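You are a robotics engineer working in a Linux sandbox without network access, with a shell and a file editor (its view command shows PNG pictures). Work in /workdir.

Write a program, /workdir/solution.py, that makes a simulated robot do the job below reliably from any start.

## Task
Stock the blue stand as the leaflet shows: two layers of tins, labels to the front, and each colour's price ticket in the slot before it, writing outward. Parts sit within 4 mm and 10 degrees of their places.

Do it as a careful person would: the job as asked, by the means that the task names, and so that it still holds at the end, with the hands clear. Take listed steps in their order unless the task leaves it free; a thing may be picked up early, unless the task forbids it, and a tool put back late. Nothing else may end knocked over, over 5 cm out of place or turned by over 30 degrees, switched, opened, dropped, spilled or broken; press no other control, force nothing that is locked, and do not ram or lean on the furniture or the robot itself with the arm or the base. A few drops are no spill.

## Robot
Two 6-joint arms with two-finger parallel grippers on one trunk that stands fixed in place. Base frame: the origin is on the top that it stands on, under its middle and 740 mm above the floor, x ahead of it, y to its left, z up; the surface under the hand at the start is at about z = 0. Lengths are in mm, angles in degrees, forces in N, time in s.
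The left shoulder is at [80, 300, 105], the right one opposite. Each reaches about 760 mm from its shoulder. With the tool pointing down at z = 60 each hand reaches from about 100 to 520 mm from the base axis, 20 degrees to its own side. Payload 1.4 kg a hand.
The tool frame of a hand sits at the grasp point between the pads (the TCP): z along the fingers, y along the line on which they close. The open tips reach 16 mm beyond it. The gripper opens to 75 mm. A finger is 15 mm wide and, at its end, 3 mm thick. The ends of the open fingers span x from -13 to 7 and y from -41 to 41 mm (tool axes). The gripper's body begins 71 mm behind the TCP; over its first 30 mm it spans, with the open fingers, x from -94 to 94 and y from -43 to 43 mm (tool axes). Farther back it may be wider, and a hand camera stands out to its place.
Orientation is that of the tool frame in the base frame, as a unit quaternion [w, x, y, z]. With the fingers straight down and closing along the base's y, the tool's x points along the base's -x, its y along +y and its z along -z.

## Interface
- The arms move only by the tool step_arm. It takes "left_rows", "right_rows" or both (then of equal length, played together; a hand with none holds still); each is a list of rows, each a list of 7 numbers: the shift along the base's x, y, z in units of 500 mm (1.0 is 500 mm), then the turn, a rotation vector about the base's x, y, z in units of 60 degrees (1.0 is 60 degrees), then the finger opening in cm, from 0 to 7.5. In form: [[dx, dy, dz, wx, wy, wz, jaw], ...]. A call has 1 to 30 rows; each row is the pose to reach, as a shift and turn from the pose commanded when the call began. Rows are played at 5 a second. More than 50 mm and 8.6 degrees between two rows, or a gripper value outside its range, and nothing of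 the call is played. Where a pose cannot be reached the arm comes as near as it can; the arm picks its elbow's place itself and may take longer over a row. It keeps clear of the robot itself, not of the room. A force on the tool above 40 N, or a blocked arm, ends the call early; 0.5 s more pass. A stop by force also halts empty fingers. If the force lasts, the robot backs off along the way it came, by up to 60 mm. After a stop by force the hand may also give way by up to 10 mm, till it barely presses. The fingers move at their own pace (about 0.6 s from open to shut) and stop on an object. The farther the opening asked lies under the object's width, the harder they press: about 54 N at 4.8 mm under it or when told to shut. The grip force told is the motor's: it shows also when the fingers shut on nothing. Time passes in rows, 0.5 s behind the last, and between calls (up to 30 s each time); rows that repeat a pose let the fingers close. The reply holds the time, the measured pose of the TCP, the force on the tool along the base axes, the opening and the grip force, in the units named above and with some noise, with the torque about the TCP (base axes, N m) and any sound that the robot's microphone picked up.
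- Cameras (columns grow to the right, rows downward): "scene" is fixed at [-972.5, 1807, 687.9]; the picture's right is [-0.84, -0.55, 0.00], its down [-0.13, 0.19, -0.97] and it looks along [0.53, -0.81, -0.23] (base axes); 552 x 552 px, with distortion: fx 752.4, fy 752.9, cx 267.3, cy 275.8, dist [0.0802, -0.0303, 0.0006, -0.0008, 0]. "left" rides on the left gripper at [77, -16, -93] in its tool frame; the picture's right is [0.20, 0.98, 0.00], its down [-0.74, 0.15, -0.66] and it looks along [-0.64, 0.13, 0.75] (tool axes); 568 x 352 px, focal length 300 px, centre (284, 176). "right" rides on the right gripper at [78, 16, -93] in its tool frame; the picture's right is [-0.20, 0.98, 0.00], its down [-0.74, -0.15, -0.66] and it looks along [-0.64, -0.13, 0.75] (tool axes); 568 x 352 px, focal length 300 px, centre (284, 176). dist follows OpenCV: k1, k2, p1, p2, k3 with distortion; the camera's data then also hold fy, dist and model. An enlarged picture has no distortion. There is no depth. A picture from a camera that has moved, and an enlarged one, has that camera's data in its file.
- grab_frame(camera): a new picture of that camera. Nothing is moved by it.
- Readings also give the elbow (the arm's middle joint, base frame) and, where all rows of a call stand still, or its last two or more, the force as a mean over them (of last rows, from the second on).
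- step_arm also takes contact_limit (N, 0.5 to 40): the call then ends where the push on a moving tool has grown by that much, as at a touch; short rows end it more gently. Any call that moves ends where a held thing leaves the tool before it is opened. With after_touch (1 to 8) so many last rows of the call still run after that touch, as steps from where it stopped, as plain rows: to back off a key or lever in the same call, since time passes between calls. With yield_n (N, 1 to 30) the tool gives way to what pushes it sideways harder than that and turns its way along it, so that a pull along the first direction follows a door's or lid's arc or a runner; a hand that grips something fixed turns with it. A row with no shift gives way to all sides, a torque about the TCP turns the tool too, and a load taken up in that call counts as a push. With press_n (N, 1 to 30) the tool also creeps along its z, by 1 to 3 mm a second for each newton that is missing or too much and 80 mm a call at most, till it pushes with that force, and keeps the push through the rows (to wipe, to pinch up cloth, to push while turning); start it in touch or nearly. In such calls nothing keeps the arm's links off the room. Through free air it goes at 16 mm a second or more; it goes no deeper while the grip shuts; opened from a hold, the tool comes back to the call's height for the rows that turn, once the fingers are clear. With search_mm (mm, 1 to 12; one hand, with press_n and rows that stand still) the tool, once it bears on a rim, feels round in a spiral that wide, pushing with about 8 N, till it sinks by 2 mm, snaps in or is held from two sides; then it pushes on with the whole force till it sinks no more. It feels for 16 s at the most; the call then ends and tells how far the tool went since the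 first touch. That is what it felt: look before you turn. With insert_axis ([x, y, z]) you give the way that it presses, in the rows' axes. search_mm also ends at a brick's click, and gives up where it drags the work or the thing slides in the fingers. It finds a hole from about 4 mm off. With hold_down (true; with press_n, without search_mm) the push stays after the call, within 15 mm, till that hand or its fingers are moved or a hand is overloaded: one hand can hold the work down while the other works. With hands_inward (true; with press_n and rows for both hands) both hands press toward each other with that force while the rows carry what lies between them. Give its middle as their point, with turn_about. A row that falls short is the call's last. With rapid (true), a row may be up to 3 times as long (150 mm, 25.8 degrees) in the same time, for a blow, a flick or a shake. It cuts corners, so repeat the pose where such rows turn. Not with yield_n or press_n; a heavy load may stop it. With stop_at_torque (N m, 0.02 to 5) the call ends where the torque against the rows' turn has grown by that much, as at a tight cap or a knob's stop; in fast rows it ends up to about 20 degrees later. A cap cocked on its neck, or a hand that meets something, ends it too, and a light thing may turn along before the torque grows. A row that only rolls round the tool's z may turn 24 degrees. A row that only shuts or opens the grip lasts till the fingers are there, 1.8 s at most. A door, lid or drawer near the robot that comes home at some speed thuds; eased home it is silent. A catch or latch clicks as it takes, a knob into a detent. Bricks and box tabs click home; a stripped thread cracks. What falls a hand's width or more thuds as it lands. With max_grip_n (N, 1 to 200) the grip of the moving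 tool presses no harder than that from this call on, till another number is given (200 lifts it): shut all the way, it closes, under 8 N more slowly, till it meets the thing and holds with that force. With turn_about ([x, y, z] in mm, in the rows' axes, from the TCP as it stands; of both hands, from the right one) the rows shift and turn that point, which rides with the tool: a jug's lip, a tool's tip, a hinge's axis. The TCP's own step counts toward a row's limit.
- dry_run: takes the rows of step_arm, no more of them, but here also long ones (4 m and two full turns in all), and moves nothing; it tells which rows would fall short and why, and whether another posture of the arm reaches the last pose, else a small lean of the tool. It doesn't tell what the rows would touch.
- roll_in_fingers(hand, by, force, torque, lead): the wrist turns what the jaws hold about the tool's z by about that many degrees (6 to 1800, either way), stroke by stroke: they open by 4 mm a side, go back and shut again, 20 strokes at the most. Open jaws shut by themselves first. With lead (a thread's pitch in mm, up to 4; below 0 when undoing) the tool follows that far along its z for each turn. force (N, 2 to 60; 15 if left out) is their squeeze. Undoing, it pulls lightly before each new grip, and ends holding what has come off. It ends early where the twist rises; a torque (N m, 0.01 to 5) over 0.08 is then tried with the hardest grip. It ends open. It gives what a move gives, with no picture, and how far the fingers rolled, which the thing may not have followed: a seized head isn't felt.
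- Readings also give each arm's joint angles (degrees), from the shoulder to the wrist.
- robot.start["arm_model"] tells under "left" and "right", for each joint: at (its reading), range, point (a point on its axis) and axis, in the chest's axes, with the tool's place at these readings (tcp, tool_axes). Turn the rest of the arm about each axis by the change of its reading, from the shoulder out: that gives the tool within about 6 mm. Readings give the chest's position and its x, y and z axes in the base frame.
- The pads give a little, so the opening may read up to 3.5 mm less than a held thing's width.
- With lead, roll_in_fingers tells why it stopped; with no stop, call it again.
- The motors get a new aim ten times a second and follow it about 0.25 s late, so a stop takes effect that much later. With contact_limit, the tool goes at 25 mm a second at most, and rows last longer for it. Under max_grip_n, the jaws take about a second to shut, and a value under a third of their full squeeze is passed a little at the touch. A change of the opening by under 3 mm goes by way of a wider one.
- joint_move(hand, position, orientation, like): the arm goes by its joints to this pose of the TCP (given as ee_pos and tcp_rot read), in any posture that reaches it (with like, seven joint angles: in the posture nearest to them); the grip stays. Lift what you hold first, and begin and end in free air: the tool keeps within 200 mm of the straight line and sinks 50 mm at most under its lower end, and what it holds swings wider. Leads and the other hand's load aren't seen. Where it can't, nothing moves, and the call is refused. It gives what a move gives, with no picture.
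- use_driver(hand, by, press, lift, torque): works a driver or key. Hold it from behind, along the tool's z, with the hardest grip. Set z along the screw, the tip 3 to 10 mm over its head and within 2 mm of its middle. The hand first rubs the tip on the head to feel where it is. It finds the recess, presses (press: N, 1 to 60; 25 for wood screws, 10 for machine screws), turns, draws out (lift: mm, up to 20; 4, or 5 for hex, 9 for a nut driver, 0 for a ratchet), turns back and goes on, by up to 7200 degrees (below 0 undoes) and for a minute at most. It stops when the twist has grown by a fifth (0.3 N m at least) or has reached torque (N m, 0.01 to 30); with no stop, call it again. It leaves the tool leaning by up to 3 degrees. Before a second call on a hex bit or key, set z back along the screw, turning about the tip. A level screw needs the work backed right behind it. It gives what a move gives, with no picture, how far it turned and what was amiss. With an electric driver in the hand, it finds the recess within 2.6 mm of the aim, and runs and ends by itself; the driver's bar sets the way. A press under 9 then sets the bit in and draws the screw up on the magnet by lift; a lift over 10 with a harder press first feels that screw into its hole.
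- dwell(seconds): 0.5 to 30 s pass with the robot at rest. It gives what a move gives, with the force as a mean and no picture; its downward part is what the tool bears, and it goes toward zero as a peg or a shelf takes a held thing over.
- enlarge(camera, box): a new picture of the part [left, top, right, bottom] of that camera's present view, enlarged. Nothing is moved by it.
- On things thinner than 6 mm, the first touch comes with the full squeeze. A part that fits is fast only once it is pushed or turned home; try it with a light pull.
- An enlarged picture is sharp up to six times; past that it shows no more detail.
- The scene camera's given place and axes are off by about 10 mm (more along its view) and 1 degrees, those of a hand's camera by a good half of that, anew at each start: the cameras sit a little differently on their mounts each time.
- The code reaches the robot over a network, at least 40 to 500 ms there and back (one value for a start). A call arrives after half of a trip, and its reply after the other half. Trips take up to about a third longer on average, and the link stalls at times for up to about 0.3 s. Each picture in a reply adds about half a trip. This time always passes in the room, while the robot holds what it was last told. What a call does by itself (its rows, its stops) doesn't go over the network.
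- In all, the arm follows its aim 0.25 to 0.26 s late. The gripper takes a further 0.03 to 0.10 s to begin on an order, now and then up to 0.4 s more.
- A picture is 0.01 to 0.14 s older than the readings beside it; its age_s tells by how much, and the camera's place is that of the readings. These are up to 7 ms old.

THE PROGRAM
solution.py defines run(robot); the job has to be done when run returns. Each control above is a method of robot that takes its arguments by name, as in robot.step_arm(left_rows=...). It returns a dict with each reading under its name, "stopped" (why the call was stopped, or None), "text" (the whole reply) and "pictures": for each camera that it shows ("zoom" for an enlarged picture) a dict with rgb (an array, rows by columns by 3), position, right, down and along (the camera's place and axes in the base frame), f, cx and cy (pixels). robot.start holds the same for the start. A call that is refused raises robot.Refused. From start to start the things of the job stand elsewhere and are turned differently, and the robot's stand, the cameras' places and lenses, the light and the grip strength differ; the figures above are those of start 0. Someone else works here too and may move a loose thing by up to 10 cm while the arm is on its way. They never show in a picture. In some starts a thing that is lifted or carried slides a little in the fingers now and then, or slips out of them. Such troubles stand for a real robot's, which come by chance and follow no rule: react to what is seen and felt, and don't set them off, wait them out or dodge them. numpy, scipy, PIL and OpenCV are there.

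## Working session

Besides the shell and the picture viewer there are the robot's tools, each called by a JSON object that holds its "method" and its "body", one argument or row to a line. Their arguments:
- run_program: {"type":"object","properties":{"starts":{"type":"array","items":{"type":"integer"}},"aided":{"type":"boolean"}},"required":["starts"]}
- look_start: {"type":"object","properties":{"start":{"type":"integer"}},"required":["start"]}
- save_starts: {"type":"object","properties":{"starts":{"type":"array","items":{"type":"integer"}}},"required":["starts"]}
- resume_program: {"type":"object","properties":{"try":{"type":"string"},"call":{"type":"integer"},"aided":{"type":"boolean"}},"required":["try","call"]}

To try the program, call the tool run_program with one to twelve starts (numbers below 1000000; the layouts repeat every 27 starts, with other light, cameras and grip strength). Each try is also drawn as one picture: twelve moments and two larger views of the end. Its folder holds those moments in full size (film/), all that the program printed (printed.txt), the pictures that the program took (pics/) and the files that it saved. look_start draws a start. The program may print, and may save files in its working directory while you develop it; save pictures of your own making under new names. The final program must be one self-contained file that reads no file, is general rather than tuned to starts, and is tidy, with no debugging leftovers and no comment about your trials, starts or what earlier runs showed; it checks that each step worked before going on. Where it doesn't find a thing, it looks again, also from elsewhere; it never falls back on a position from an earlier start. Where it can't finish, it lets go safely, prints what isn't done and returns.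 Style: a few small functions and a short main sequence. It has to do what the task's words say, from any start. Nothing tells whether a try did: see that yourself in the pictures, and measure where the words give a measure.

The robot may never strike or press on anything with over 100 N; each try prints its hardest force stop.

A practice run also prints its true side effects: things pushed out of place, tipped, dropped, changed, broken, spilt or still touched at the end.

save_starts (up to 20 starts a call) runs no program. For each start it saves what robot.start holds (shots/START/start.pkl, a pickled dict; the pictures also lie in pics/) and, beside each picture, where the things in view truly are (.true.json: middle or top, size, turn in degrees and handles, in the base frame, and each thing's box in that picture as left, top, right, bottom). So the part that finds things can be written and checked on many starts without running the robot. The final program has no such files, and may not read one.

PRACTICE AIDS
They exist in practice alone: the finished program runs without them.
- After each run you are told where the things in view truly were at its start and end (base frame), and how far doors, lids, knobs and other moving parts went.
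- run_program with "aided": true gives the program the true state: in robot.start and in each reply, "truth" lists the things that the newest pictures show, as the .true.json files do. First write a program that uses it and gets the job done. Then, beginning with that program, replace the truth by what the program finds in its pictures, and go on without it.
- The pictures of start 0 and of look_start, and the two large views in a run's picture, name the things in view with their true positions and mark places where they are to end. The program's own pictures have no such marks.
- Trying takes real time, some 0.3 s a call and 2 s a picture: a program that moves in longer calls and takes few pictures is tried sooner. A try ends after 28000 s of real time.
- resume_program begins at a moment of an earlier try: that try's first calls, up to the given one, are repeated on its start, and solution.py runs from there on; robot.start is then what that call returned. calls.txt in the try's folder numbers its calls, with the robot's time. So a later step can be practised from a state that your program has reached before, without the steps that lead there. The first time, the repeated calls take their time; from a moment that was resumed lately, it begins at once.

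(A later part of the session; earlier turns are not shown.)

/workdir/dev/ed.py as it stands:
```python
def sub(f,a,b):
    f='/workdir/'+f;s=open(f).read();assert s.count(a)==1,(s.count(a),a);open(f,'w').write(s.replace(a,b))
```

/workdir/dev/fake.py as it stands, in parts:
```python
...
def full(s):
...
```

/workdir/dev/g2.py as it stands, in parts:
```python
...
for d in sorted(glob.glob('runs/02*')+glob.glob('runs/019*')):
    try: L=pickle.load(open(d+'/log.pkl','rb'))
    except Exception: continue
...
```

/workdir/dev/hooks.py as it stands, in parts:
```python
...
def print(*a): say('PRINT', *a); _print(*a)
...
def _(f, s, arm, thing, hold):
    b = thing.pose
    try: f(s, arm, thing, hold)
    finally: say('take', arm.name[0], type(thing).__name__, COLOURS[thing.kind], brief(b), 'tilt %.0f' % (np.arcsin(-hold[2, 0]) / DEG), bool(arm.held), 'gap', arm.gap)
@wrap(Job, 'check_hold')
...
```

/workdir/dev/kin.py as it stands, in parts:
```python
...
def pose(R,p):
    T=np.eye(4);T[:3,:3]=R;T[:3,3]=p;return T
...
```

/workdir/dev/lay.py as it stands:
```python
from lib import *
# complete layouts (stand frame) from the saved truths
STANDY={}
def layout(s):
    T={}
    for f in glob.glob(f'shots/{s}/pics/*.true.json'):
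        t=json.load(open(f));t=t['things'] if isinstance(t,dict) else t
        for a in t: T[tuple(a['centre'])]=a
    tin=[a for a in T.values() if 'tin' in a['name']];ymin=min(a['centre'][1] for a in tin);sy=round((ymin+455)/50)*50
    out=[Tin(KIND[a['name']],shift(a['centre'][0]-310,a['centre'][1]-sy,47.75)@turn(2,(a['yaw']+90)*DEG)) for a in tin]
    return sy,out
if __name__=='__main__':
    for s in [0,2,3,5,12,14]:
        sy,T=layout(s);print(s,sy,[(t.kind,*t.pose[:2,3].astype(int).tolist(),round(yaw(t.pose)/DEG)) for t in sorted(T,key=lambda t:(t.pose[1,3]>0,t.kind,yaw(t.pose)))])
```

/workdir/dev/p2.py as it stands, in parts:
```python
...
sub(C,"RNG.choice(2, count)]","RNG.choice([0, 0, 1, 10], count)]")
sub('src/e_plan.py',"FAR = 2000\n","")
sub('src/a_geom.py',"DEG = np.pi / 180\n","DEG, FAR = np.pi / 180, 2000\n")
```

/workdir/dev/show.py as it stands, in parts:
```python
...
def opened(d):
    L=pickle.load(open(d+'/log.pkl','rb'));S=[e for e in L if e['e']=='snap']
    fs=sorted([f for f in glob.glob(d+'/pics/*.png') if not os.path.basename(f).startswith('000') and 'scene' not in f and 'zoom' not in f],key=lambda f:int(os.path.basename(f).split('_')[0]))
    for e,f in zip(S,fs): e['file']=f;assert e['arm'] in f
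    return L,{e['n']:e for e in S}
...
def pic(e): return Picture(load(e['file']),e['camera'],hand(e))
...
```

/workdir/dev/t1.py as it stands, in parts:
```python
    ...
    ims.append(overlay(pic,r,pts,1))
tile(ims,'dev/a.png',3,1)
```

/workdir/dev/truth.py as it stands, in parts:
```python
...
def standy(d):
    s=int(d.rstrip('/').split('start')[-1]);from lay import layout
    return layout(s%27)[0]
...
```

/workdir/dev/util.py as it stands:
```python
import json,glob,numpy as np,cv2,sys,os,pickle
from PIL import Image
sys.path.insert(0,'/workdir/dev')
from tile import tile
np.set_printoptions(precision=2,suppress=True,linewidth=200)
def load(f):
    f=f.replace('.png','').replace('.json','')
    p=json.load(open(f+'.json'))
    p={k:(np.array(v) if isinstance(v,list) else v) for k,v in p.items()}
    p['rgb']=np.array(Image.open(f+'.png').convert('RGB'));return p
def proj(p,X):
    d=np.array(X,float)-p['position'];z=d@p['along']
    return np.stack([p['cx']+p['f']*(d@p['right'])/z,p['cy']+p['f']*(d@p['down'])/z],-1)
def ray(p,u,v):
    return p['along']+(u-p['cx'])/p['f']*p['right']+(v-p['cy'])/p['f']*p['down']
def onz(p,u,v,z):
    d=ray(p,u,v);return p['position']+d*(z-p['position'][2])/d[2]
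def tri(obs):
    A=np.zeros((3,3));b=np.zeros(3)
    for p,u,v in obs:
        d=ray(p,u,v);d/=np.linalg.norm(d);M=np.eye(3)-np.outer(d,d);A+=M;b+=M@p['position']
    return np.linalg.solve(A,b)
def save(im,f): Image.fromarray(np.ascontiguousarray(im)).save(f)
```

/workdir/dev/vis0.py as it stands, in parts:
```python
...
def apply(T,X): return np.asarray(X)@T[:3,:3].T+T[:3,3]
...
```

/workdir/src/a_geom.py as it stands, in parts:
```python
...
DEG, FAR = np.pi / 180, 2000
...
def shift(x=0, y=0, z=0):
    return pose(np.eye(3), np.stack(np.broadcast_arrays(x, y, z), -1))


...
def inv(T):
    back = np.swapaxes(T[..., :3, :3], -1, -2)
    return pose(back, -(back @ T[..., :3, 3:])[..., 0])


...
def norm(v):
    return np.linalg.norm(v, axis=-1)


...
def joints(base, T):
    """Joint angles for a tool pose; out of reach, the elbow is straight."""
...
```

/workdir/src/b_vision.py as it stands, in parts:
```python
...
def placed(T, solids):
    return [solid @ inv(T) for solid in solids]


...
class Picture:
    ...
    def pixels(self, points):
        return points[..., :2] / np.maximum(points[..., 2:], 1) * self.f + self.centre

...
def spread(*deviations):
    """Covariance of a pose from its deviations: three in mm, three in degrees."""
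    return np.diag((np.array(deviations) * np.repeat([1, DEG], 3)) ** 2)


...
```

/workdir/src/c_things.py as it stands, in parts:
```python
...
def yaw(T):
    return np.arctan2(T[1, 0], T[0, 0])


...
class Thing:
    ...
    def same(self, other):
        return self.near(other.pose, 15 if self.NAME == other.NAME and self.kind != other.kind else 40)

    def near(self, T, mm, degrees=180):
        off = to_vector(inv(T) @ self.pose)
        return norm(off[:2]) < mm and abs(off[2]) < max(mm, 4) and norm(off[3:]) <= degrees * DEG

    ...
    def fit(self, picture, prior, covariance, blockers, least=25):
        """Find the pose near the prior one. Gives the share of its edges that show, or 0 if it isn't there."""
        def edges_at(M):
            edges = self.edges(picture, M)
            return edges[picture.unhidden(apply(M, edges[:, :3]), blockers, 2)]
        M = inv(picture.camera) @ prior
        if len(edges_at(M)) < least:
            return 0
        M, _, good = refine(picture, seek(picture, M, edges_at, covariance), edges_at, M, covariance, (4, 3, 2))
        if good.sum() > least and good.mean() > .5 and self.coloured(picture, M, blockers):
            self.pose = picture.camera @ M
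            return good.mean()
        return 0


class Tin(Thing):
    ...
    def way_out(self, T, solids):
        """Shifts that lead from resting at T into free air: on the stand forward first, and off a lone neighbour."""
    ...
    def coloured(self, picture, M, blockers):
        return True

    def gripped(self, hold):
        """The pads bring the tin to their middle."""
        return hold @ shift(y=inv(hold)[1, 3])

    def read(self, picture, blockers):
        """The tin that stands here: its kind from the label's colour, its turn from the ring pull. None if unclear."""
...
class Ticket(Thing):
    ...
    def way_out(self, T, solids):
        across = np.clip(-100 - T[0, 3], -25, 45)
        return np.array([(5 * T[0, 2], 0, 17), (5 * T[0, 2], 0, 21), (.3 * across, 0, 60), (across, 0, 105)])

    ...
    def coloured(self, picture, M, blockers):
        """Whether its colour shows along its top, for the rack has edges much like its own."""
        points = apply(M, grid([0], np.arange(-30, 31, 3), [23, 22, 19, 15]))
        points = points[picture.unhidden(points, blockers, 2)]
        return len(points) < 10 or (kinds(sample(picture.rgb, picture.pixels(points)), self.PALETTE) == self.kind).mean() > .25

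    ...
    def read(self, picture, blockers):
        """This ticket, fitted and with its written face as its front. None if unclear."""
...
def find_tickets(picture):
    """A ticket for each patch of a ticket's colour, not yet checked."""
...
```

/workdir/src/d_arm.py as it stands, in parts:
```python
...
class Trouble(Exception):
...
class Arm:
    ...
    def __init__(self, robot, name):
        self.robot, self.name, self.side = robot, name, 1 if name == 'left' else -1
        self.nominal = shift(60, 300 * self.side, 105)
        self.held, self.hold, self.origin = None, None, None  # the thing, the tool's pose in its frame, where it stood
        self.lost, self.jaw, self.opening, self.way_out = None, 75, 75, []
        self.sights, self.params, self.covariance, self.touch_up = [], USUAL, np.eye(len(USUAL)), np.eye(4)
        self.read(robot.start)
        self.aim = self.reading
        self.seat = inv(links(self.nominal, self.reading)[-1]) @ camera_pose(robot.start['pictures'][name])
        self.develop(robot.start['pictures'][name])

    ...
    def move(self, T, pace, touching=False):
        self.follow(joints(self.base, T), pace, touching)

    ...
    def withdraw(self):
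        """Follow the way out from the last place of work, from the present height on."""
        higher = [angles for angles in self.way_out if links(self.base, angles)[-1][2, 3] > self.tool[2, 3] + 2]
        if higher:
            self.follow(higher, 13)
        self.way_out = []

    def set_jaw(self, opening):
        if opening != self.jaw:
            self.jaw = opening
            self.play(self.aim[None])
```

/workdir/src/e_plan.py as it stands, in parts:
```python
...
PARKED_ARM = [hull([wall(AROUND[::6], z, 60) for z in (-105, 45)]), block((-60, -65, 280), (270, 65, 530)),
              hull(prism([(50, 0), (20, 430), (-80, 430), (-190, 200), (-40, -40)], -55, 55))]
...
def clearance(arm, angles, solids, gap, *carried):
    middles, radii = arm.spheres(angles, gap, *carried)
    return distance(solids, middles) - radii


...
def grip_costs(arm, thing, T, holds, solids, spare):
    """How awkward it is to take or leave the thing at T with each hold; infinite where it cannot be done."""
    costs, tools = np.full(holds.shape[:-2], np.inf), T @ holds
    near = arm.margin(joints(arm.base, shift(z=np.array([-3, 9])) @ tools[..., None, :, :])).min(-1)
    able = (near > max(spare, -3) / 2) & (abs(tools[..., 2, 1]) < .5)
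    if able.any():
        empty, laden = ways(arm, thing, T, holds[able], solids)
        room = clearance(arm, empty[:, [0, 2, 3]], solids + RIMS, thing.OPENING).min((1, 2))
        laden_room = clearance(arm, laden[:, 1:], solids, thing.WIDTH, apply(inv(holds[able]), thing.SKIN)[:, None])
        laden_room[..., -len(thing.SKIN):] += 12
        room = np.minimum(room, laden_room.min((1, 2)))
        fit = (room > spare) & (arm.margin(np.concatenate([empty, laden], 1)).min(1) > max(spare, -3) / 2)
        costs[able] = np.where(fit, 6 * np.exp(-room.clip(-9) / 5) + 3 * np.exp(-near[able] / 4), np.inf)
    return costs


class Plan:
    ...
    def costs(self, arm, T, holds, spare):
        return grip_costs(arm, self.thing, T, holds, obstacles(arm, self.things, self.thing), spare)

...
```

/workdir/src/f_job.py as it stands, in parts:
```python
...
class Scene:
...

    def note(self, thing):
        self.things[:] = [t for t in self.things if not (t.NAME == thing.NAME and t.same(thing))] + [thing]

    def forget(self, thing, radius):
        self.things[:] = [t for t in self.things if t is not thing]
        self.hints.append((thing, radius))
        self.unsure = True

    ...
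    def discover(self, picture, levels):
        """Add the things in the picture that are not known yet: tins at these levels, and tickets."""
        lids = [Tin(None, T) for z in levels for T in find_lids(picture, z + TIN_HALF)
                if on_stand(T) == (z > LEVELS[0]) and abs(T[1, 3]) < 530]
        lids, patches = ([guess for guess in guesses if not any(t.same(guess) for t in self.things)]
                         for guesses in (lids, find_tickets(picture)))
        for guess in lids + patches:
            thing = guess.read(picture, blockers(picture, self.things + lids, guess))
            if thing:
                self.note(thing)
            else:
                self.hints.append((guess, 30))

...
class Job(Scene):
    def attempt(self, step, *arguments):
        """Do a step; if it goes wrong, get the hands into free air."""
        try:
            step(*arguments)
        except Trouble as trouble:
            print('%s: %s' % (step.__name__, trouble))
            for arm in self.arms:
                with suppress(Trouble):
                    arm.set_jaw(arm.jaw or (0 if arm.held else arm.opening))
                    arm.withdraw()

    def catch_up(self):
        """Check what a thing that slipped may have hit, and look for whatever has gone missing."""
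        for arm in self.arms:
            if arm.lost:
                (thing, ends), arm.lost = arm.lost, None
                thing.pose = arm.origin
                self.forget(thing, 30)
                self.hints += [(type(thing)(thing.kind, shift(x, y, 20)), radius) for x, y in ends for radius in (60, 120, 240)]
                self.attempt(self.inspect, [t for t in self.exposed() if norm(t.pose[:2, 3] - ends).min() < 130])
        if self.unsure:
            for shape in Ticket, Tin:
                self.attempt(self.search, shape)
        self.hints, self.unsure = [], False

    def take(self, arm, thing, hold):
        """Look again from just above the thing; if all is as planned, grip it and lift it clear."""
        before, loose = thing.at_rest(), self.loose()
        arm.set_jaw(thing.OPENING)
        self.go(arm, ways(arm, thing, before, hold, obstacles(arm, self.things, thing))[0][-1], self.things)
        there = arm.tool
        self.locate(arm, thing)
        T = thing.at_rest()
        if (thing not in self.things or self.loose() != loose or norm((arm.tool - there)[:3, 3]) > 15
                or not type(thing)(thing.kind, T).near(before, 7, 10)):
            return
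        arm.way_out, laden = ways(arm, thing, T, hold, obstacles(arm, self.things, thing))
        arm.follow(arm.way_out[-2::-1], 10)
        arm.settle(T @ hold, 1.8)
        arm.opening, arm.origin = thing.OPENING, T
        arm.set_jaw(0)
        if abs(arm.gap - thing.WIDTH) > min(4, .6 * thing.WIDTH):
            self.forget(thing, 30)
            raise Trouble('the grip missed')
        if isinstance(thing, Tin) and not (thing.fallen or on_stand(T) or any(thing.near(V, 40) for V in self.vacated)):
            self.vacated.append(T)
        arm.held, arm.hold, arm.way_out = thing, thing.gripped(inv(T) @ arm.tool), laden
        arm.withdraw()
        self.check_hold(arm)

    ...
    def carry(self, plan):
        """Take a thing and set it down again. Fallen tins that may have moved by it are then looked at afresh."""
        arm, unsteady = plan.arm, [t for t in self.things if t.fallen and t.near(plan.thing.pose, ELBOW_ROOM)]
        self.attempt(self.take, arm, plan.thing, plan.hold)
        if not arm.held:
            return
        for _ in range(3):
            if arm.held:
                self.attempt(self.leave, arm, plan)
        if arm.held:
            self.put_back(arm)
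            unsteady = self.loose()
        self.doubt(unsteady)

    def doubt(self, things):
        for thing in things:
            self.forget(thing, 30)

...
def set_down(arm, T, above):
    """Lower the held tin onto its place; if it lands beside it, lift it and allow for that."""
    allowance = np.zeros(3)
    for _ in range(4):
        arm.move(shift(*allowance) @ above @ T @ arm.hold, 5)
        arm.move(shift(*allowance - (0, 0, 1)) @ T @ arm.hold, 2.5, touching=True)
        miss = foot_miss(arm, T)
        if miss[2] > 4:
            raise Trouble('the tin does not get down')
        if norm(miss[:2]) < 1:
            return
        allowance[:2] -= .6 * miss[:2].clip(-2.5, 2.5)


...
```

```bash
cd /workdir; export OMP_NUM_THREADS=1 PYTHONPATH=$PYTHONPATH:dev; grep -h -B1 'slipped' runs/0[12]*/say.txt | grep -i -c 'ticket'; grep -l 'forget.*ticket' runs/0[12]*/say.txt; cat > dev/h1.py <<'E'
from truth import *
np.set_printoptions(precision=1,suppress=True,linewidth=200)
for d in sys.argv[1:]:
    L=pickle.load(open(d+'/log.pkl','rb'));S={e['n']:e for e in L if e['e']=='snap'};sy=standy(d);print(d)
    for f in L:
        if f['e']=='fit' and f['shape']=='Ticket' and f['held'] and f['pose'][2,3]<62 and abs(f['pose'][0,3]+72)<12:
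            e=S[f['n']];c=[a for a in e['truth'] or [] if 'ticket' in a['name']]
            c=[a for a in c if norm(np.subtract(a['centre'],(310,sy,0))-f['pose'][:3,3])<20]
            if c: a=c[0];print(f['n'],e['arm'][0],f['kind'],'est-true',f['pose'][:3,3]-np.subtract(a['centre'],(310,sy,0)),'yaw %.1f'%((yaw(f['pose'])/DEG-a['yaw']-90+180)%360-180),f['q'],'tilt %.0f'%(np.arcsin(-e['hold'][2,0])/DEG),'hold',e['hold'][:3,3],'roll %.1f'%(f['pose'][2,1]/DEG),'sight' if e['sight'] else 'NOSIGHT',{k:v for k,v in a.items() if k not in('name','centre','box','yaw')} if 0 else '')
E
timeout 300 python3 dev/h1.py runs/021_start*
```

```text
8
runs/020_start189/say.txt
runs/020_start192/say.txt
runs/020_start194/say.txt
runs/020_start195/say.txt
runs/020_start198/say.txt
runs/020_start200/say.txt
runs/020_start202/say.txt
runs/020_start204/say.txt
runs/020_start207/say.txt
runs/020_start210/say.txt
runs/020_start214/say.txt
runs/021_start226/say.txt
runs/021_start242/say.txt
runs/021_start247/say.txt
runs/021_start216
530 r 1 est-true [ 0.3  2.5 -3.1] yaw -0.1 (100, 1.0) tilt 16 hold [-0.3 -3.5 24.3] roll 0.3 sight 
558 r 2 est-true [ 1.2  3.2 -3.7] yaw -0.5 (92, 0.92) tilt 16 hold [-0.6 -2.2 24.2] roll 0.2 sight 
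579 r 2 est-true [ 1.2  3.1 -4.6] yaw 0.0 (98, 0.97) tilt 17 hold [-0.7 -2.5 24.6] roll 0.1 sight 
600 r 2 est-true [ 0.3  1.6 -4.7] yaw -0.1 (95, 0.9) tilt 17 hold [-0.8 -2.8 24.9] roll -1.3 sight 
617 r 0 est-true [ 0.2  2.3 -2.9] yaw 0.3 (102, 1.0) tilt 15 hold [-0.3 -2.  25.4] roll -0.4 sight 
runs/021_start219
515 l 1 est-true [-0.  -1.8 -1.1] yaw -0.2 (104, 0.99) tilt 10 hold [ 0.2  3.4 25. ] roll 0.5 sight 
531 l 2 est-true [ 0.5 -1.2 -1. ] yaw -0.0 (104, 1.0) tilt 15 hold [ 0.   4.4 22.3] roll -0.2 sight 
566 l 0 est-true [ 1.1 -2.3 -3.5] yaw 0.2 (107, 1.0) tilt 15 hold [-0.3  3.7 25.2] roll 0.6 sight 
runs/021_start222
564 r 2 est-true [-0.7 -0.5 -3.4] yaw 0.1 (114, 1.0) tilt 4 hold [  0.6 -21.4  26.4] roll 1.0 sight 
581 r 0 est-true [ 0.5  1.1 -2.4] yaw -0.2 (105, 0.96) tilt 19 hold [-0.5 -3.7 22.7] roll -0.7 sight 
620 r 1 est-true [ 0.6  1.4 -2.5] yaw 0.2 (107, 0.98) tilt 15 hold [-0.5 -2.1 23. ] roll 0.0 sight 
runs/021_start226
483 l 2 est-true [ 0.2 -1.4 -1.2] yaw 0.3 (94, 1.0) tilt 29 hold [-0.1 26.  25.1] roll 0.7 sight 
502 l 0 est-true [ 0.7 -3.  -3.5] yaw 0.5 (100, 1.0) tilt 15 hold [-0.4  4.6 24.6] roll 0.0 sight 
523 r 1 est-true [ 0.9  1.5 -3.7] yaw -0.4 (95, 0.96) tilt 11 hold [-0.5 -1.5 25.6] roll 0.3 sight 
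runs/021_start229
622 r 2 est-true [-0.4 -0.9 -0.6] yaw 0.3 (94, 0.86) tilt 14 hold [ 0.4 -1.4 25.9] roll -1.1 sight 
639 r 0 est-true [ 0.6  1.8 -4.6] yaw 0.1 (95, 1.0) tilt 5 hold [-0.5 -1.3 24.9] roll -0.6 sight 
659 l 1 est-true [-0.1 -0.8 -0.8] yaw 0.4 (81, 1.0) tilt 5 hold [ 0.2  2.2 25.6] roll 0.2 sight 
runs/021_start232
585 r 2 est-true [-0.1  0.4 -1.9] yaw -0.3 (105, 0.96) tilt 9 hold [-0.  -1.9 27.2] roll -1.4 sight 
604 r 0 est-true [ 0.3  1.4 -2.3] yaw 0.2 (102, 0.97) tilt 15 hold [-0.  -4.5 22.8] roll 0.1 sight 
652 r 1 est-true [ 0.7  0.5 -0.9] yaw -0.2 (106, 0.98) tilt 15 hold [ 0.2 -4.1 25.3] roll 0.4 sight 
runs/021_start235
628 r 2 est-true [-0.1  1.  -1.1] yaw 0.4 (99, 0.95) tilt 15 hold [ 0.3 -3.2 25.3] roll 0.3 sight 
647 r 0 est-true [ 0.4  1.7 -4.3] yaw -0.2 (102, 0.98) tilt 13 hold [-0.2 -3.  25.3] roll -2.2 sight 
676 r 1 est-true [ 0.1 -0.3 -1.5] yaw 0.1 (97, 0.92) tilt 14 hold [ 0.5 -4.6 24.8] roll -2.0 sight 
runs/021_start238
runs/021_start240
547 r 2 est-true [-0.6 -0.4 -1.7] yaw -0.3 (107, 0.94) tilt 14 hold [ 0.4 -2.9 24.8] roll -1.4 sight 
563 r 0 est-true [ 0.5  0.8 -0.7] yaw -0.1 (97, 0.86) tilt 14 hold [ 0.6 -2.4 25.4] roll 0.6 sight 
600 l 1 est-true [ 0.2 -1.6 -1.9] yaw 0.1 (101, 1.0) tilt 15 hold [-0.3  5.4 24.2] roll -0.5 sight 
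runs/021_start242
681 r 2 est-true [-0.1  1.3 -2.2] yaw 0.0 (57, 0.93) tilt 15 hold [-0.1 -2.2 24.6] roll -0.4 NOSIGHT 
706 l 1 est-true [ 0.4 -1.1 -1.7] yaw 0.1 (92, 1.0) tilt 14 hold [ 0.1  4.  23.2] roll 0.0 sight 
723 r 0 est-true [ 1.9  0.4 -1.7] yaw -0.2 (57, 0.93) tilt 16 hold [-0.1 -2.3 24.4] roll 1.7 NOSIGHT 
runs/021_start244
759 l 0 est-true [ 0.6 -0.7 -0.8] yaw 0.0 (105, 1.0) tilt 14 hold [ 0.3  2.6 24.1] roll 0.1 sight 
794 l 2 est-true [ 0.4 -1.  -0.5] yaw 0.3 (102, 1.0) tilt 45 hold [ 0.2 30.8 22. ] roll -0.6 sight 
812 r 1 est-true [-0.1  0.9 -1.2] yaw -0.1 (98, 0.99) tilt 14 hold [-0.2 -5.3 22.5] roll -0.1 sight 
runs/021_start247
526 l 2 est-true [ 0.4 -2.7 -1.3] yaw 0.5 (42, 1.0) tilt 39 hold [ 0.  29.7 23.8] roll -0.6 sight 
547 l 2 est-true [ 0.5 -3.  -1.8] yaw 0.2 (43, 1.0) tilt 39 hold [ 0.  29.8 24.3] roll 0.1 sight 
568 l 2 est-true [ 0.  -2.5 -1.5] yaw 0.1 (43, 1.0) tilt 39 hold [-0.  29.7 24.2] roll -0.2 sight 
645 l 2 est-true [ 0.3 -2.4 -1.3] yaw 0.2 (37, 1.0) tilt 39 hold [ 0.3 31.2 19.6] roll -0.3 sight 
663 l 0 est-true [ 0.6 -2.3 -2.1] yaw 0.0 (60, 1.0) tilt 15 hold [ 0.2  2.8 23.6] roll -0.7 sight 
701 r 1 est-true [ 0.   1.7 -2.3] yaw -0.1 (94, 1.0) tilt 6 hold [ 0.2 -2.2 24.3] roll 0.1 sight 
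```

```bash
cd /workdir; export OMP_NUM_THREADS=1 PYTHONPATH=$PYTHONPATH:dev; cat dev/lib.py | head -40; cat > dev/h2.py <<'E'
from truth import *
np.set_printoptions(precision=1,suppress=True,linewidth=200)
ims=[]
for s,n in [x.split(':') for x in sys.argv[1:]]:
    d=glob.glob('runs/021_start'+s)[0];L,S=opened(d);sy=standy(d);e=S[int(n)];p=pic(e)
    f=[f for f in L if f['e']=='fit' and f['n']==e['n'] and f['shape']=='Ticket'][0]
    a=[a for a in e['truth'] if 'ticket' in a['name'] and norm(np.subtract(a['centre'],(310,sy,0))-f['pose'][:3,3])<20][0];print(a)
    T=f['pose'].copy();T[:3,3]=np.subtract(a['centre'],(310,sy,0));k=6
    at=p.pixels(apply(inv(p.camera)@T,Ticket.CORNERS.reshape(-1,3)));c=at.mean(0).astype(int);x0,y0=max(c[0]-60,0),min(max(c[1]-75,0),352-150)
    im=cv2.resize(p.rgb.clip(0,255).astype(np.uint8),None,fx=k,fy=k,interpolation=cv2.INTER_CUBIC)
    for P,col in ((T,(255,255,255)),(f['pose'],(255,0,255))):
        for q in p.pixels(apply(inv(p.camera)@P,Ticket.EDGES[::2,:3])): cv2.circle(im,tuple(np.rint((q+.5)*k-.5).astype(int).tolist()),1,col,-1)
    ims.append(im[y0*k:(y0+150)*k,x0*k:(x0+120)*k])
save(np.hstack(ims),'dev/a.png')
E
timeout 300 python3 dev/h2.py 216:579 229:639
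```

```text
import sys;sys.path.insert(0,'/workdir/dev')
from util import *
import time
for f in sorted(glob.glob('/workdir/src/[a-z]_*.py')): exec(compile(open(f).read(),f,'exec'))
def fingers(gap):
    v = np.vstack([box((-11, 0, 15), (5, 3, 16)), box((-88, 0, -80), (14, 22, -62))]) + [0, gap / 2, 0]
    return [v, v * [1, -1, 1]]
BASE={'left':shift(60,300,105),'right':shift(60,-300,105)}
def draw(pic,M,edges,ok=None,k=2,im=None):
    if im is None: im=cv2.resize(pic.rgb.clip(0,255).astype(np.uint8),None,fx=k,fy=k,interpolation=cv2.INTER_CUBIC)
    for i,u in enumerate(pic.pixels(apply(M,edges[:,:3]))):
        if abs(u).max()<3000: cv2.circle(im,tuple(np.round(((u+.5)*k-.5)*8).astype(int)),8,(0,255,0) if ok is None or len(ok)!=len(edges) or ok[i] else (255,0,0),-1,cv2.LINE_AA,3)
    return im
KIND={'sardine tin':0,'chili sardine tin':1,'corned beef tin':2,'meat loaf tin':3}
def things(L):
    T={}
    for e in L:
        t=e['truth'];t=t['things'] if isinstance(t,dict) else t
        for a in t or []: T[tuple(a['centre'])]=a
    return list(T.values())
def cam_of(e,x):
    k=4+12*(e['arm']=='right');mt=e['mount']@from_vector(x[k+6:k+12]);S=shift(*x[:3])@turn(2,x[3])
    C=S@inv(e['M']) if 'M' in e else links(BASE[e['arm']],e['q']+x[k:k+6])[-1]@mt
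    return C,mt
Q=[];_refine=refine
def refine(*a):
    r=_refine(*a);Q.append((r[2].sum(),r[2].mean()));return r
{'name': 'price ticket', 'centre': [235.0, -108.0, 58.0], 'size': [66.0, 3.0, 46.0], 'yaw': -90.0, 'tilt': 5, 'foot_top_z': [34.0, 81.0]}
{'name': 'price ticket', 'centre': [234.0, 66.0, 55.0], 'size': [66.0, 3.0, 46.0], 'yaw': -90.0, 'tilt': 5, 'foot_top_z': [32.0, 78.0]}
```

View /workdir/dev/a.png

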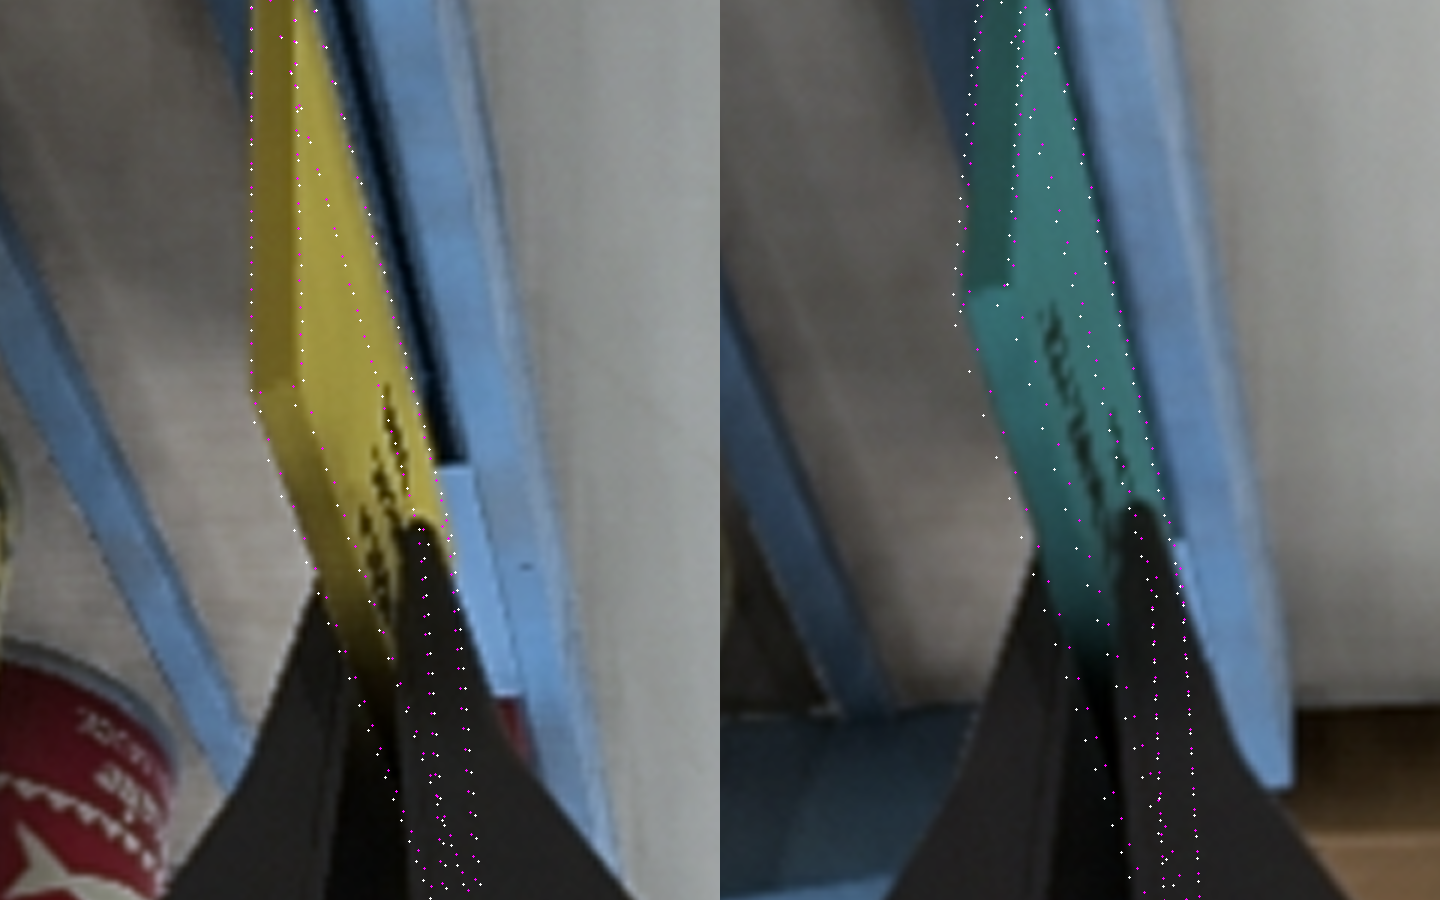

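```bash
cd /workdir; export OMP_NUM_THREADS=1 PYTHONPATH=$PYTHONPATH:dev; timeout 300 python3 dev/h1.py runs/020_start* runs/019_start* | cut -c1-110; grep -h -B3 -A6 'forget.*ticket' runs/021_start242/say.txt | cut -c1-150; diff old/src_020/c_things.py src/c_things.py | tail -70
```

```text
runs/020_start189
557 r 1 est-true [ 0.6  0.8 -0.3] yaw -0.0 (107, 1.0) tilt 14 hold [ 0.5 -3.2 25.2] roll 0.2 sight 
573 r 2 est-true [ 0.3  1.  -1. ] yaw 0.4 (98, 0.96) tilt 10 hold [ 0.4 -2.7 24.6] roll 1.0 sight 
598 r 0 est-true [ 0.   0.4 -0.3] yaw 0.2 (106, 0.99) tilt 15 hold [ 0.6 -4.1 25.2] roll -0.3 sight 
runs/020_start191
572 r 2 est-true [-0.2 -1.4  0.5] yaw -0.1 (73, 0.99) tilt -20 hold [ 0.4 23.9 25. ] roll 0.9 sight 
588 r 2 est-true [0.  0.2 0.3] yaw -0.4 (60, 1.0) tilt 15 hold [ 0.3 -3.6 23.5] roll 0.8 sight 
606 l 0 est-true [-0.3 -0.3  0. ] yaw -0.0 (77, 0.97) tilt 24 hold [ 0.2 27.1 24.7] roll -0.4 sight 
640 r 1 est-true [ 0.  -0.2  0.1] yaw -0.8 (61, 1.0) tilt 10 hold [ 0.3 -2.2 24.3] roll 0.1 sight 
runs/020_start192
614 l 1 est-true [-0.4  0.1 -0.5] yaw -0.4 (97, 1.0) tilt 15 hold [-0.   3.9 23.6] roll -0.3 sight 
641 r 2 est-true [ 0.6  0.8 -0.5] yaw -0.0 (103, 0.99) tilt 15 hold [ 0.3 -3.7 25.1] roll 0.9 sight 
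runs/020_start194
777 l 1 est-true [-0.1 -0.7 -0.4] yaw -0.4 (99, 1.0) tilt 14 hold [-0.   4.9 23.7] roll -0.1 sight 
795 r 2 est-true [-0.7 -0.5  0.6] yaw 0.2 (61, 0.97) tilt 5 hold [ 0.2  0.  25. ] roll 1.2 sight 
runs/020_start195
runs/020_start198
626 r 2 est-true [0.4 0.4 0.6] yaw -0.2 (80, 1.0) tilt 6 hold [ -0.1 -21.3  25.3] roll 0.5 sight 
643 r 0 est-true [ 0.4  0.1 -0. ] yaw 0.1 (92, 0.99) tilt 9 hold [ 0.1 -3.7 24.9] roll -0.1 sight 
runs/020_start200
runs/020_start202
runs/020_start204
543 r 2 est-true [-0.1  0.2 -3.1] yaw -0.3 (118, 0.99) tilt 10 hold [ 0.4 19.5 26.4] roll -1.9 sight 
559 r 0 est-true [ 0.1  0.3 -0.1] yaw 0.3 (93, 0.98) tilt 0 hold [ 0.7 -0.4 25.7] roll 0.6 sight 
runs/020_start207
680 r 2 est-true [-0.1 -0.5 -0.2] yaw 0.3 (60, 0.98) tilt 9 hold [ 0.7 -2.6 23.3] roll -0.1 sight 
696 r 0 est-true [-0.5  0.3  0.1] yaw 0.0 (59, 0.94) tilt 5 hold [ 0.7 -0.7 24.1] roll 1.1 sight 
runs/020_start210
649 l 2 est-true [ 0.4 -0.  -0.1] yaw 0.1 (59, 1.0) tilt 29 hold [ 0.4  5.8 24.1] roll 0.1 sight 
670 r 1 est-true [-0.4 -0.3  0.2] yaw -0.7 (62, 1.0) tilt 14 hold [ 0.2 -3.6 25.7] roll 0.4 sight 
688 l 0 est-true [-0.2 -0.2 -0.1] yaw 0.0 (61, 1.0) tilt 9 hold [ 0.4  3.1 24.7] roll -0.8 sight 
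runs/020_start214
549 l 1 est-true [ 0.3 -0.4 -0.7] yaw 0.7 (72, 1.0) tilt 14 hold [ 0.2  2.9 25.8] roll 0.3 sight 
566 l 2 est-true [ 0.8 -0.7 -0.8] yaw 0.1 (71, 1.0) tilt 15 hold [ 0.2  3.  25.1] roll -0.2 NOSIGHT 
runs/019_start108
runs/019_start109
runs/019_start110
runs/019_start111
611 l 1 est-true [-0.2 -0.  -0.4] yaw -0.3 (103, 1.0) tilt 15 hold [ 0.4  2.6 23.3] roll -0.4 sight 
629 r 2 est-true [ 0.6  1.  -0.7] yaw -0.2 (108, 1.0) tilt 15 hold [ 0.3 -3.9 23.4] roll 0.4 sight 
662 l 0 est-true [-0.2 -0.6  0. ] yaw 0.3 (101, 0.99) tilt 14 hold [ 0.5  3.6 24. ] roll -0.0 sight 
runs/019_start114
507 r 2 est-true [ 0.5 -0.4 -0.7] yaw -0.1 (123, 1.0) tilt 5 hold [ -0.1 -19.7  24.7] roll 0.3 sight 
523 r 0 est-true [ 0.1  0.9 -0.7] yaw 0.3 (104, 0.96) tilt 19 hold [ 0.1 -3.5 24.7] roll 0.1 sight 
556 l 1 est-true [ 0.5 -0.9 -1.2] yaw 0.1 (112, 1.0) tilt 15 hold [ 0.   4.2 26.1] roll -0.7 sight 
runs/019_start117
596 r 2 est-true [-0.4 -0.4 -1.2] yaw 0.1 (125, 0.98) tilt 5 hold [  0.2 -20.4  25.8] roll -0.1 sight 
612 r 0 est-true [ 0.2  0.7 -0.3] yaw 0.3 (104, 1.0) tilt 10 hold [ 0.2 -4.3 23.8] roll 0.4 sight 
645 l 1 est-true [-0.3  0.2 -0.1] yaw 0.3 (104, 1.0) tilt 15 hold [ 0.5  2.2 25.6] roll -0.2 sight 
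runs/019_start121
598 r 2 est-true [ 0.1  0.5 -0.6] yaw -0.2 (100, 0.94) tilt 9 hold [ 0.6 -3.8 25.7] roll -0.7 sight 
614 r 0 est-true [ 0.3 -0.3 -0.3] yaw 0.3 (101, 0.99) tilt 4 hold [ 0.6 -3.4 25. ] roll 0.2 sight 
631 l 1 est-true [ 0.2 -0.1 -1.4] yaw -0.2 (105, 0.97) tilt 16 hold [ 0.2  3.4 25.3] roll 0.3 sight 
runs/019_start133
1549 683       miss [  0.3   1.  -11. ] F [0.5, -0.2, 0.1]
1550 684       miss [ 1.2  2.2 -1.2] F [-0.1, 1.5, 1.2]
1554 687    left at (-74.1 -55.6 30.7 y0.2 t4.1) (68, 0.99) OK 
1582 696    forget red ticket at y 312, z 32 100
1582 696 take l Ticket red (-108.8 312.7 33.0 y146.9 t0.1) tilt 15 False gap 17.8
1582 696 search Ticket 0 views [[4, 4, 4, 4], [1, 1, 1, 1]] []
1582 696 search Tin 0 views [[4, 4, 4, 4], [1, 1, 1, 1]] []
1592 702    hold [-0.1 -0.4  0.  -0.4 -0.1  0.6] (82, 1.0) touch [-0.4 -0.5  0.4]
1592 702 take l Ticket red (-142.4 110.1 27.0 y5.9 t0.3) tilt 15 True gap 2.0
1596 704    hold [ 0.  -0.1 -0.1 -0.   0.1  0.1] (82, 1.0) touch [-0.5  0.1 -0. ]
126,130c122,124
<     SIDEWAYS = np.outer([1, -1], [50, 62, 76, 90, 104, 118, 130]).ravel()  # shallow grips: the tips stay above a tray's rim
<     GRIPS = np.vstack([grips([-50, -30, -15, 0, 10, 20, 28, 36, 50], AROUND[::2], 0, TIN_HALF - 22),
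<                        grips(SIDEWAYS, AROUND[::2], -9 * np.sign(SIDEWAYS), (90 - abs(SIDEWAYS)) * .55)])
<     GRIP_COSTS = np.r_[8, 2.5, 1.2, .6, .2, 0, .4, 1.2, 8, 9 + abs(abs(SIDEWAYS) - 90) / 40][:, None]
<     COUNT, TURNS, WIDTH, OPENING, TOLERANCE, ASKEW, SKEW = 4, 36, 53, 75, (4, 10), 7, .18
---
>     GRIPS = grips([-50, -30, -15, 0, 10, 20, 28, 36, 50], AROUND[::2], 0, TIN_HALF - 22)
>     GRIP_COSTS = np.c_[[8, 2.5, 1.2, .6, .2, 0, .4, 1.2, 8]]
>     NAME, COUNT, TURNS, WIDTH, OPENING, TOLERANCE = 'tin', 4, 36, 53, 75, (4, 10)
137c131
<     def upright(self):
---
>     def at_rest(self):
165a160,162
>     def coloured(self, picture, M, blockers):
>         return True
> 
185,187c182,191
<     @staticmethod
<     def find_fallen(picture, kind, things):
<         return find_fallen_tin(picture, kind, things)
---
> 
> class FallenTin(Tin):
>     """A tin in any other posture. It may also be gripped across its side, so lightly that the tips stay above a tray's rim."""
>     TILTS = np.outer([1, -1], [50, 62, 76, 90, 104, 118, 130]).ravel()
>     GRIPS = np.vstack([Tin.GRIPS, grips(TILTS, AROUND[::2], -9 * np.sign(TILTS), (90 - abs(TILTS)) * .55)])
>     GRIP_COSTS = np.vstack([Tin.GRIP_COSTS, np.c_[9 + abs(abs(TILTS) - 90) / 40]])
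>     fallen, OPENING, RESTING = True, 65, spread(4, 4, 4, 4, 4, 6)
> 
>     def at_rest(self):
>         return self.pose
284,285c288,289
<         tin = Tin(kind, T @ flips[match.argmax()])
<         options.append((tin.fit(picture, tin.pose, ADRIFT, blockers(picture, things), 90), match.max(), tin))
---
>         tin = FallenTin(kind, T @ flips[match.argmax()])
>         options.append((tin.fit(picture, tin.pose, tin.RESTING, blockers(picture, things), 90), match.max(), tin))
286a291,292
>     if tin.near(Tin.at_rest(tin), 8, 7):
>         tin = Tin(kind, tin.pose)
297c303
<     COUNT, TURNS, WIDTH, OPENING, TOLERANCE, ASKEW, SKEW = 1, 1, 3, 18, (8, 22), 30, .6  # in its slot, it is free to lean
---
>     NAME, COUNT, TURNS, WIDTH, OPENING, TOLERANCE = 'ticket', 1, 1, 3, 18, (8, 22)  # in its slot, it is free to lean
305,307c311,313
<     def upright(self):
<         x, y, _ = apply(self.pose, [(0, 0, -15)])[0]
<         z, lean = (self.LEVEL + 2, self.LEAN) if abs(x - SLOT_X) < 8 else (self.LEVEL, 0)
---
>     def at_rest(self):
>         x, y, z = apply(self.pose, [(0, 0, -15)])[0] + (0, 0, 15)
>         z, lean = (self.LEVEL + 2, self.LEAN) if abs(x - SLOT_X) < 8 else (np.clip(z, 23, self.LEVEL), 0)
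317a324,329
>     def coloured(self, picture, M, blockers):
>         """Whether its colour shows along its top, for the rack has edges much like its own."""
>         points = apply(M, grid([0], np.arange(-30, 31, 3), [23, 22, 19, 15]))
>         points = points[picture.unhidden(points, blockers, 2)]
>         return len(points) < 10 or (kinds(sample(picture.rgb, picture.pixels(points)), self.PALETTE) == self.kind).mean() > .25
> 
326c338
<         if not self.fit(picture, self.pose, spread(6, 6, .7, .5, 1.5, 25), blockers, 50):
---
>         if not self.fit(picture, self.pose, spread(6, 6, 2.5, .5, 1.5, 25), blockers, 50):
336,339d347
< 
<     @staticmethod
<     def find_fallen(picture, kind, things):
<         return None, False
```

```bash
cd /workdir; export OMP_NUM_THREADS=1 PYTHONPATH=$PYTHONPATH:dev; cat > /tmp/e.py <<'E'
from ed import sub
c='src/c_things.py'
sub(c," and self.coloured(picture, M, blockers):",":")
sub(c,'''    def coloured(self, picture, M, blockers):
        return True

''','')
s=open('/workdir/'+c).read();i=s.index('    def coloured');j=s.index('    def gripped',i);open('/workdir/'+c,'w').write(s[:i]+s[j:])
sub(c,"x, y, z = apply(self.pose, [(0, 0, -15)])[0] + (0, 0, 15)","x, y, _ = apply(self.pose, [(0, 0, -15)])[0]")
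sub(c,"(np.clip(z, 23, self.LEVEL), 0)","(self.LEVEL, 0)")
sub(c,"spread(6, 6, 2.5, .5, 1.5, 25)","spread(6, 6, .7, .5, 1.5, 25)")
d='src/d_arm.py'
sub(d,"""        self.lost, self.jaw, self.opening, self.way_out = None, 75, 75, []
""","""        self.lost, self.jaw, self.opening, self.way_out = None, 75, 75, []
        self.setbacks = np.zeros((0, 6))  # angles at which work has failed
""")
sub(d,"""    def set_jaw(self, opening):""","""    def shun(self, angles):
        self.setbacks = np.vstack([self.setbacks, angles])

    def set_jaw(self, opening):""")
e='src/e_plan.py'
sub(e,"""        room = np.minimum(room, laden_room.min((1, 2)))
""","""        foot_room = clearance(arm, empty[:, 0] - arm.params[6:12], placed(arm.base, PARKED_ARM[:1]), thing.OPENING) - 3
        room = np.min([room, laden_room.min((1, 2)), foot_room.min(1)], 0)  # the robot guards its foot by its readings
""")
sub(e,"""        costs[able] = np.where(fit, 6 * np.exp(-room.clip(-9) / 5) + 3 * np.exp(-near[able] / 4), np.inf)
""","""        shunned = np.exp(-4 * norm(empty[:, :1] - arm.setbacks) ** 2).sum(1)
        costs[able] = np.where(fit, 6 * np.exp(-room.clip(-9) / 5) + 3 * np.exp(-near[able] / 4) + 2 * shunned, np.inf)
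""")
f='src/f_job.py'
sub(f,"[t for t in self.things if not (t.NAME == thing.NAME and t.same(thing))] + [thing]","[t for t in self.things if not t.same(thing)] + [thing]")
sub(f,"""        lids, patches = ([guess for guess in guesses if not any(t.same(guess) for t in self.things)]
                         for guesses in (lids, find_tickets(picture)))
        for guess in lids + patches:
""","""        lids = list(filter(self.new, lids))
        for guess in filter(self.new, lids + find_tickets(picture)):
""")
sub(f,"""    def note(self, thing):""","""    def new(self, thing):
        return not any(t.same(thing) for t in self.things)

    def note(self, thing):""")
sub(f,'''        """Do a step; if it goes wrong, get the hands into free air."""
        try:
            step(*arguments)
        except Trouble as trouble:
            print('%s: %s' % (step.__name__, trouble))
            for arm in self.arms:
                with suppress(Trouble):
                    arm.set_jaw(arm.jaw or (0 if arm.held else arm.opening))
                    arm.withdraw()
''','''        """Do a step and tell whether it went well; if not, get the hands into free air."""
        try:
            step(*arguments)
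            return True
        except Trouble as trouble:
            print('%s: %s' % (step.__name__, trouble))
        for arm in self.arms:
            if len(arm.way_out) and not arm.lost:
                arm.shun(arm.way_out[0])
            with suppress(Trouble):
                arm.set_jaw(arm.jaw or (0 if arm.held else arm.opening))
                arm.withdraw()
        return False
''')
sub(f,"""                or not type(thing)(thing.kind, T).near(before, 7, 10)):
            return
""","""                or not type(thing)(thing.kind, T).near(before, 7, 10)):
            return arm.shun(joints(arm.base, before @ hold))
""")
sub(f,"""            self.forget(thing, 30)
            raise Trouble('the grip missed')""","""            raise Trouble('the grip missed')""")
sub(f,"""        self.attempt(self.take, arm, plan.thing, plan.hold)
        if not arm.held:
            return
""","""        went_well = self.attempt(self.take, arm, plan.thing, plan.hold)
        if not arm.held:
            return self.doubt([] if went_well else [plan.thing])
""")
sub(f,"""    allowance = np.zeros(3)
    for _ in range(8):
        arm.move(shift(*allowance) @ above @ T @ arm.hold, 4)""","""    allowance = np.zeros(3)
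    for aside in 0, 0, 0, 1.5, -1.5, 0, 2.8, -2.8:
        allowance[1] += aside
        arm.move(shift(*allowance) @ above @ T @ arm.hold, 4)""")
E
python3 /tmp/e.py; grep -n 'RESTING, HELD' src/c_things.py; (timeout 550 python3 dev/fake.py t $(seq 0 6) $(seq 8 13) > /tmp/o1.txt 2>&1 &  timeout 550 python3 dev/fake.py t $(seq 14 26) > /tmp/o2.txt 2>&1; wait); cat /tmp/o1.txt /tmp/o2.txt
```

```text
127:    RESTING, HELD = spread(3, 3, 1, .5, .5, 4), spread(2, 2, 3, 2, 2, 3)  # how far off it may be
303:    RESTING, HELD = spread(2, 2.5, 1, 1, 3, 2), spread(1, 2, 2, 3, 1, 1)
0 -50 ok 7 115s cpu 0s | | rR15 YR15 gL15 OR15 |
1 -50 ok 9 132s cpu 1s | | ! gL15 ! OR15 YL45 rR15 |
2 -150 FAIL 'no way' yellow ticket at y -55, z 30 10 85s cpu 1s | | ! gL25 ! OR10 ! rR15 ! !
3 50 ok 7 120s cpu 0s | | rL10 OR15 YR15 gL15 |
4 -50 ok 7 115s cpu 0s | | YL40 gL15 OR15 rL15 |
5 50 ok 7 116s cpu 0s | | rL10 YL15 OR15 gL15 |
6 -150 ok 8 159s cpu 0s | | YR-10 YR10 gL40 OR5 rL15 |
8 -150 ok 7 97s cpu 0s | | YR5 gR15 rR15 OR10 |
9 -150 ok 7 117s cpu 0s | | YR5 gL40 OR5 rR15 |
10 -50 ok 7 108s cpu 0s | | YL25 gL15 rL15 OR15 |
11 -50 ok 7 99s cpu 0s | | rR20 YR15 OR15 gR15 |
12 -150 ok 7 98s cpu 0s | | YR5 gR15 OR10 rR15 |
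13 -100 ok 7 119s cpu 0s | | YR10 gL15 rL15 OR10 |
14 -50 ok 7 107s cpu 0s | | YL25 gR15 rR15 OR15 |
15 -150 ok 7 96s cpu 0s | | YR10 gR0 OR10 rR15 |
16 -150 ok 8 157s cpu 0s | | YR-20 YR10 gL25 OR10 rL15 |
17 -50 ok 7 115s cpu 0s | | YR15 rL15 gL15 OR15 |
18 -100 ok 7 117s cpu 0s | | YL30 gL15 OR15 rL15 |
19 -50 ok 7 116s cpu 0s | | YR15 gL15 rL15 OR15 |
20 -150 ok 7 97s cpu 0s | | YR5 gR5 OR10 rR15 |
21 -50 ok 7 105s cpu 0s | | YL35 rL15 gL15 OR15 |
22 -50 ok 7 97s cpu 0s | | YR15 gR10 rR10 OR15 |
23 -100 ok 7 107s cpu 0s | | YR15 gR0 OR15 rL15 |
24 -150 ok 7 107s cpu 0s | | YR15 gR5 OR10 rL15 |
25 50 ok 7 118s cpu 0s | | rL15 YL15 OR15 gL15 |
26 -50 ok 7 97s cpu 0s | | YR15 gR15 rR15 OR15 |
```

```bash
cd /workdir; export OMP_NUM_THREADS=1 PYTHONPATH=$PYTHONPATH:dev; for sd in 1 2 3 4 5 6 7 8; do SEED=$sd timeout 550 python3 dev/fake.py t $(seq 0 6) $(seq 8 26) 2>&1 | grep -E 'FAIL|!' | sed "s/^/s$sd /"; done; python3 - <<'E'
from fake import *
np.set_printoptions(precision=1,suppress=True,linewidth=200)
for s in (1,2,6,16,22,11,26):
    sy,T=full(s);print(s,sy,[(t.pose[:2,3]+[310-60,sy+300]).round().tolist() for t in T[-2:]],yaw(T[-1].pose)/DEG)
E
```

```text
s1 4 -50 ok 8 119s cpu 0s | | ! YL40 gL15 OR15 rL15 |
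s1 16 -150 FAIL 'no way' yellow ticket at y -55, z 30 10 83s cpu 1s | | ! gL25 ! OR5 ! rR15 ! !
s1 23 -100 ok 9 141s cpu 0s | | ! YR-20 YL15 gL15 OR15 rR15 |
s2 1 -50 ok 8 107s cpu 0s | | ! YL40 gL20 rR15 OR15 |
s2 2 -150 ok 9 146s cpu 0s | | ! YR-30 YR15 gL25 OR10 rR15 |
s2 4 -50 ok 8 106s cpu 0s | | ! YL40 gL15 rR15 OR15 |
s2 6 -150 ok 9 155s cpu 0s | | ! YR-10 YR10 gL35 OR10 rR15 |
s2 18 -100 ok 8 106s cpu 0s | | ! YL40 gL15 rR15 OR15 |
s2 23 -100 ok 9 139s cpu 0s | | ! YR-20 YR15 gL15 OR10 rR15 |
s3 2 -150 FAIL 'no way' yellow ticket at y -55, z 30 10 84s cpu 1s | | ! gL15 ! OR10 ! rR15 ! !
s3 23 -100 ok 9 152s cpu 0s | | ! YR-20 YR15 gL30 OR15 rL15 |
s4 2 -150 ok 9 142s cpu 0s | | ! YR-20 YR15 gL25 OR10 rR15 |
s5 2 -150 ok 9 147s cpu 0s | | ! YR-20 YR15 gL20 OR10 rR15 |
s5 16 -150 ok 9 152s cpu 0s | | ! YR-20 YR10 gL35 OR10 rR15 |
s6 1 -50 ok 8 124s cpu 0s | | ! YR10 gL15 OR15 rL15 |
s6 16 -150 FAIL 'no way' yellow ticket at y -55, z 30 10 85s cpu 1s | | ! gL35 ! OR5 ! rR15 ! !
s6 23 -100 FAIL 'no way' yellow ticket at y -55, z 30 10 84s cpu 1s | | ! gL15 ! OR15 ! rR15 ! !
s7 1 -50 ok 8 107s cpu 0s | | ! YL40 gL15 OR15 rR15 |
s7 16 -150 FAIL 'no way' yellow ticket at y -55, z 30 10 94s cpu 1s | | ! gL25 ! OR10 ! rL15 ! !
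s7 18 -100 ok 8 108s cpu 0s | | ! YL35 gR0 OR15 rR15 |
s8 6 -150 ok 9 162s cpu 0s | | ! YR-10 YR5 gL35 OR5 rL15 |
s8 23 -100 ok 9 146s cpu 0s | | ! YR-20 YR15 gL15 OR15 rR15 |
1 -50 [[95.0, 151.0], [85.0, 52.0]] -6.0
2 -150 [[110.0, 94.0], [94.0, -4.0]] -9.0
6 -150 [[92.0, 70.0], [90.0, -30.0]] -1.0
16 -150 [[104.0, 89.0], [95.0, -11.0]] -5.0
22 -50 [[148.0, 171.0], [148.0, 71.0]] 0.0
11 -50 [[97.0, 251.0], [114.0, 153.0]] 10.0
26 -50 [[128.0, 161.0], [138.0, 62.0]] 6.0
```

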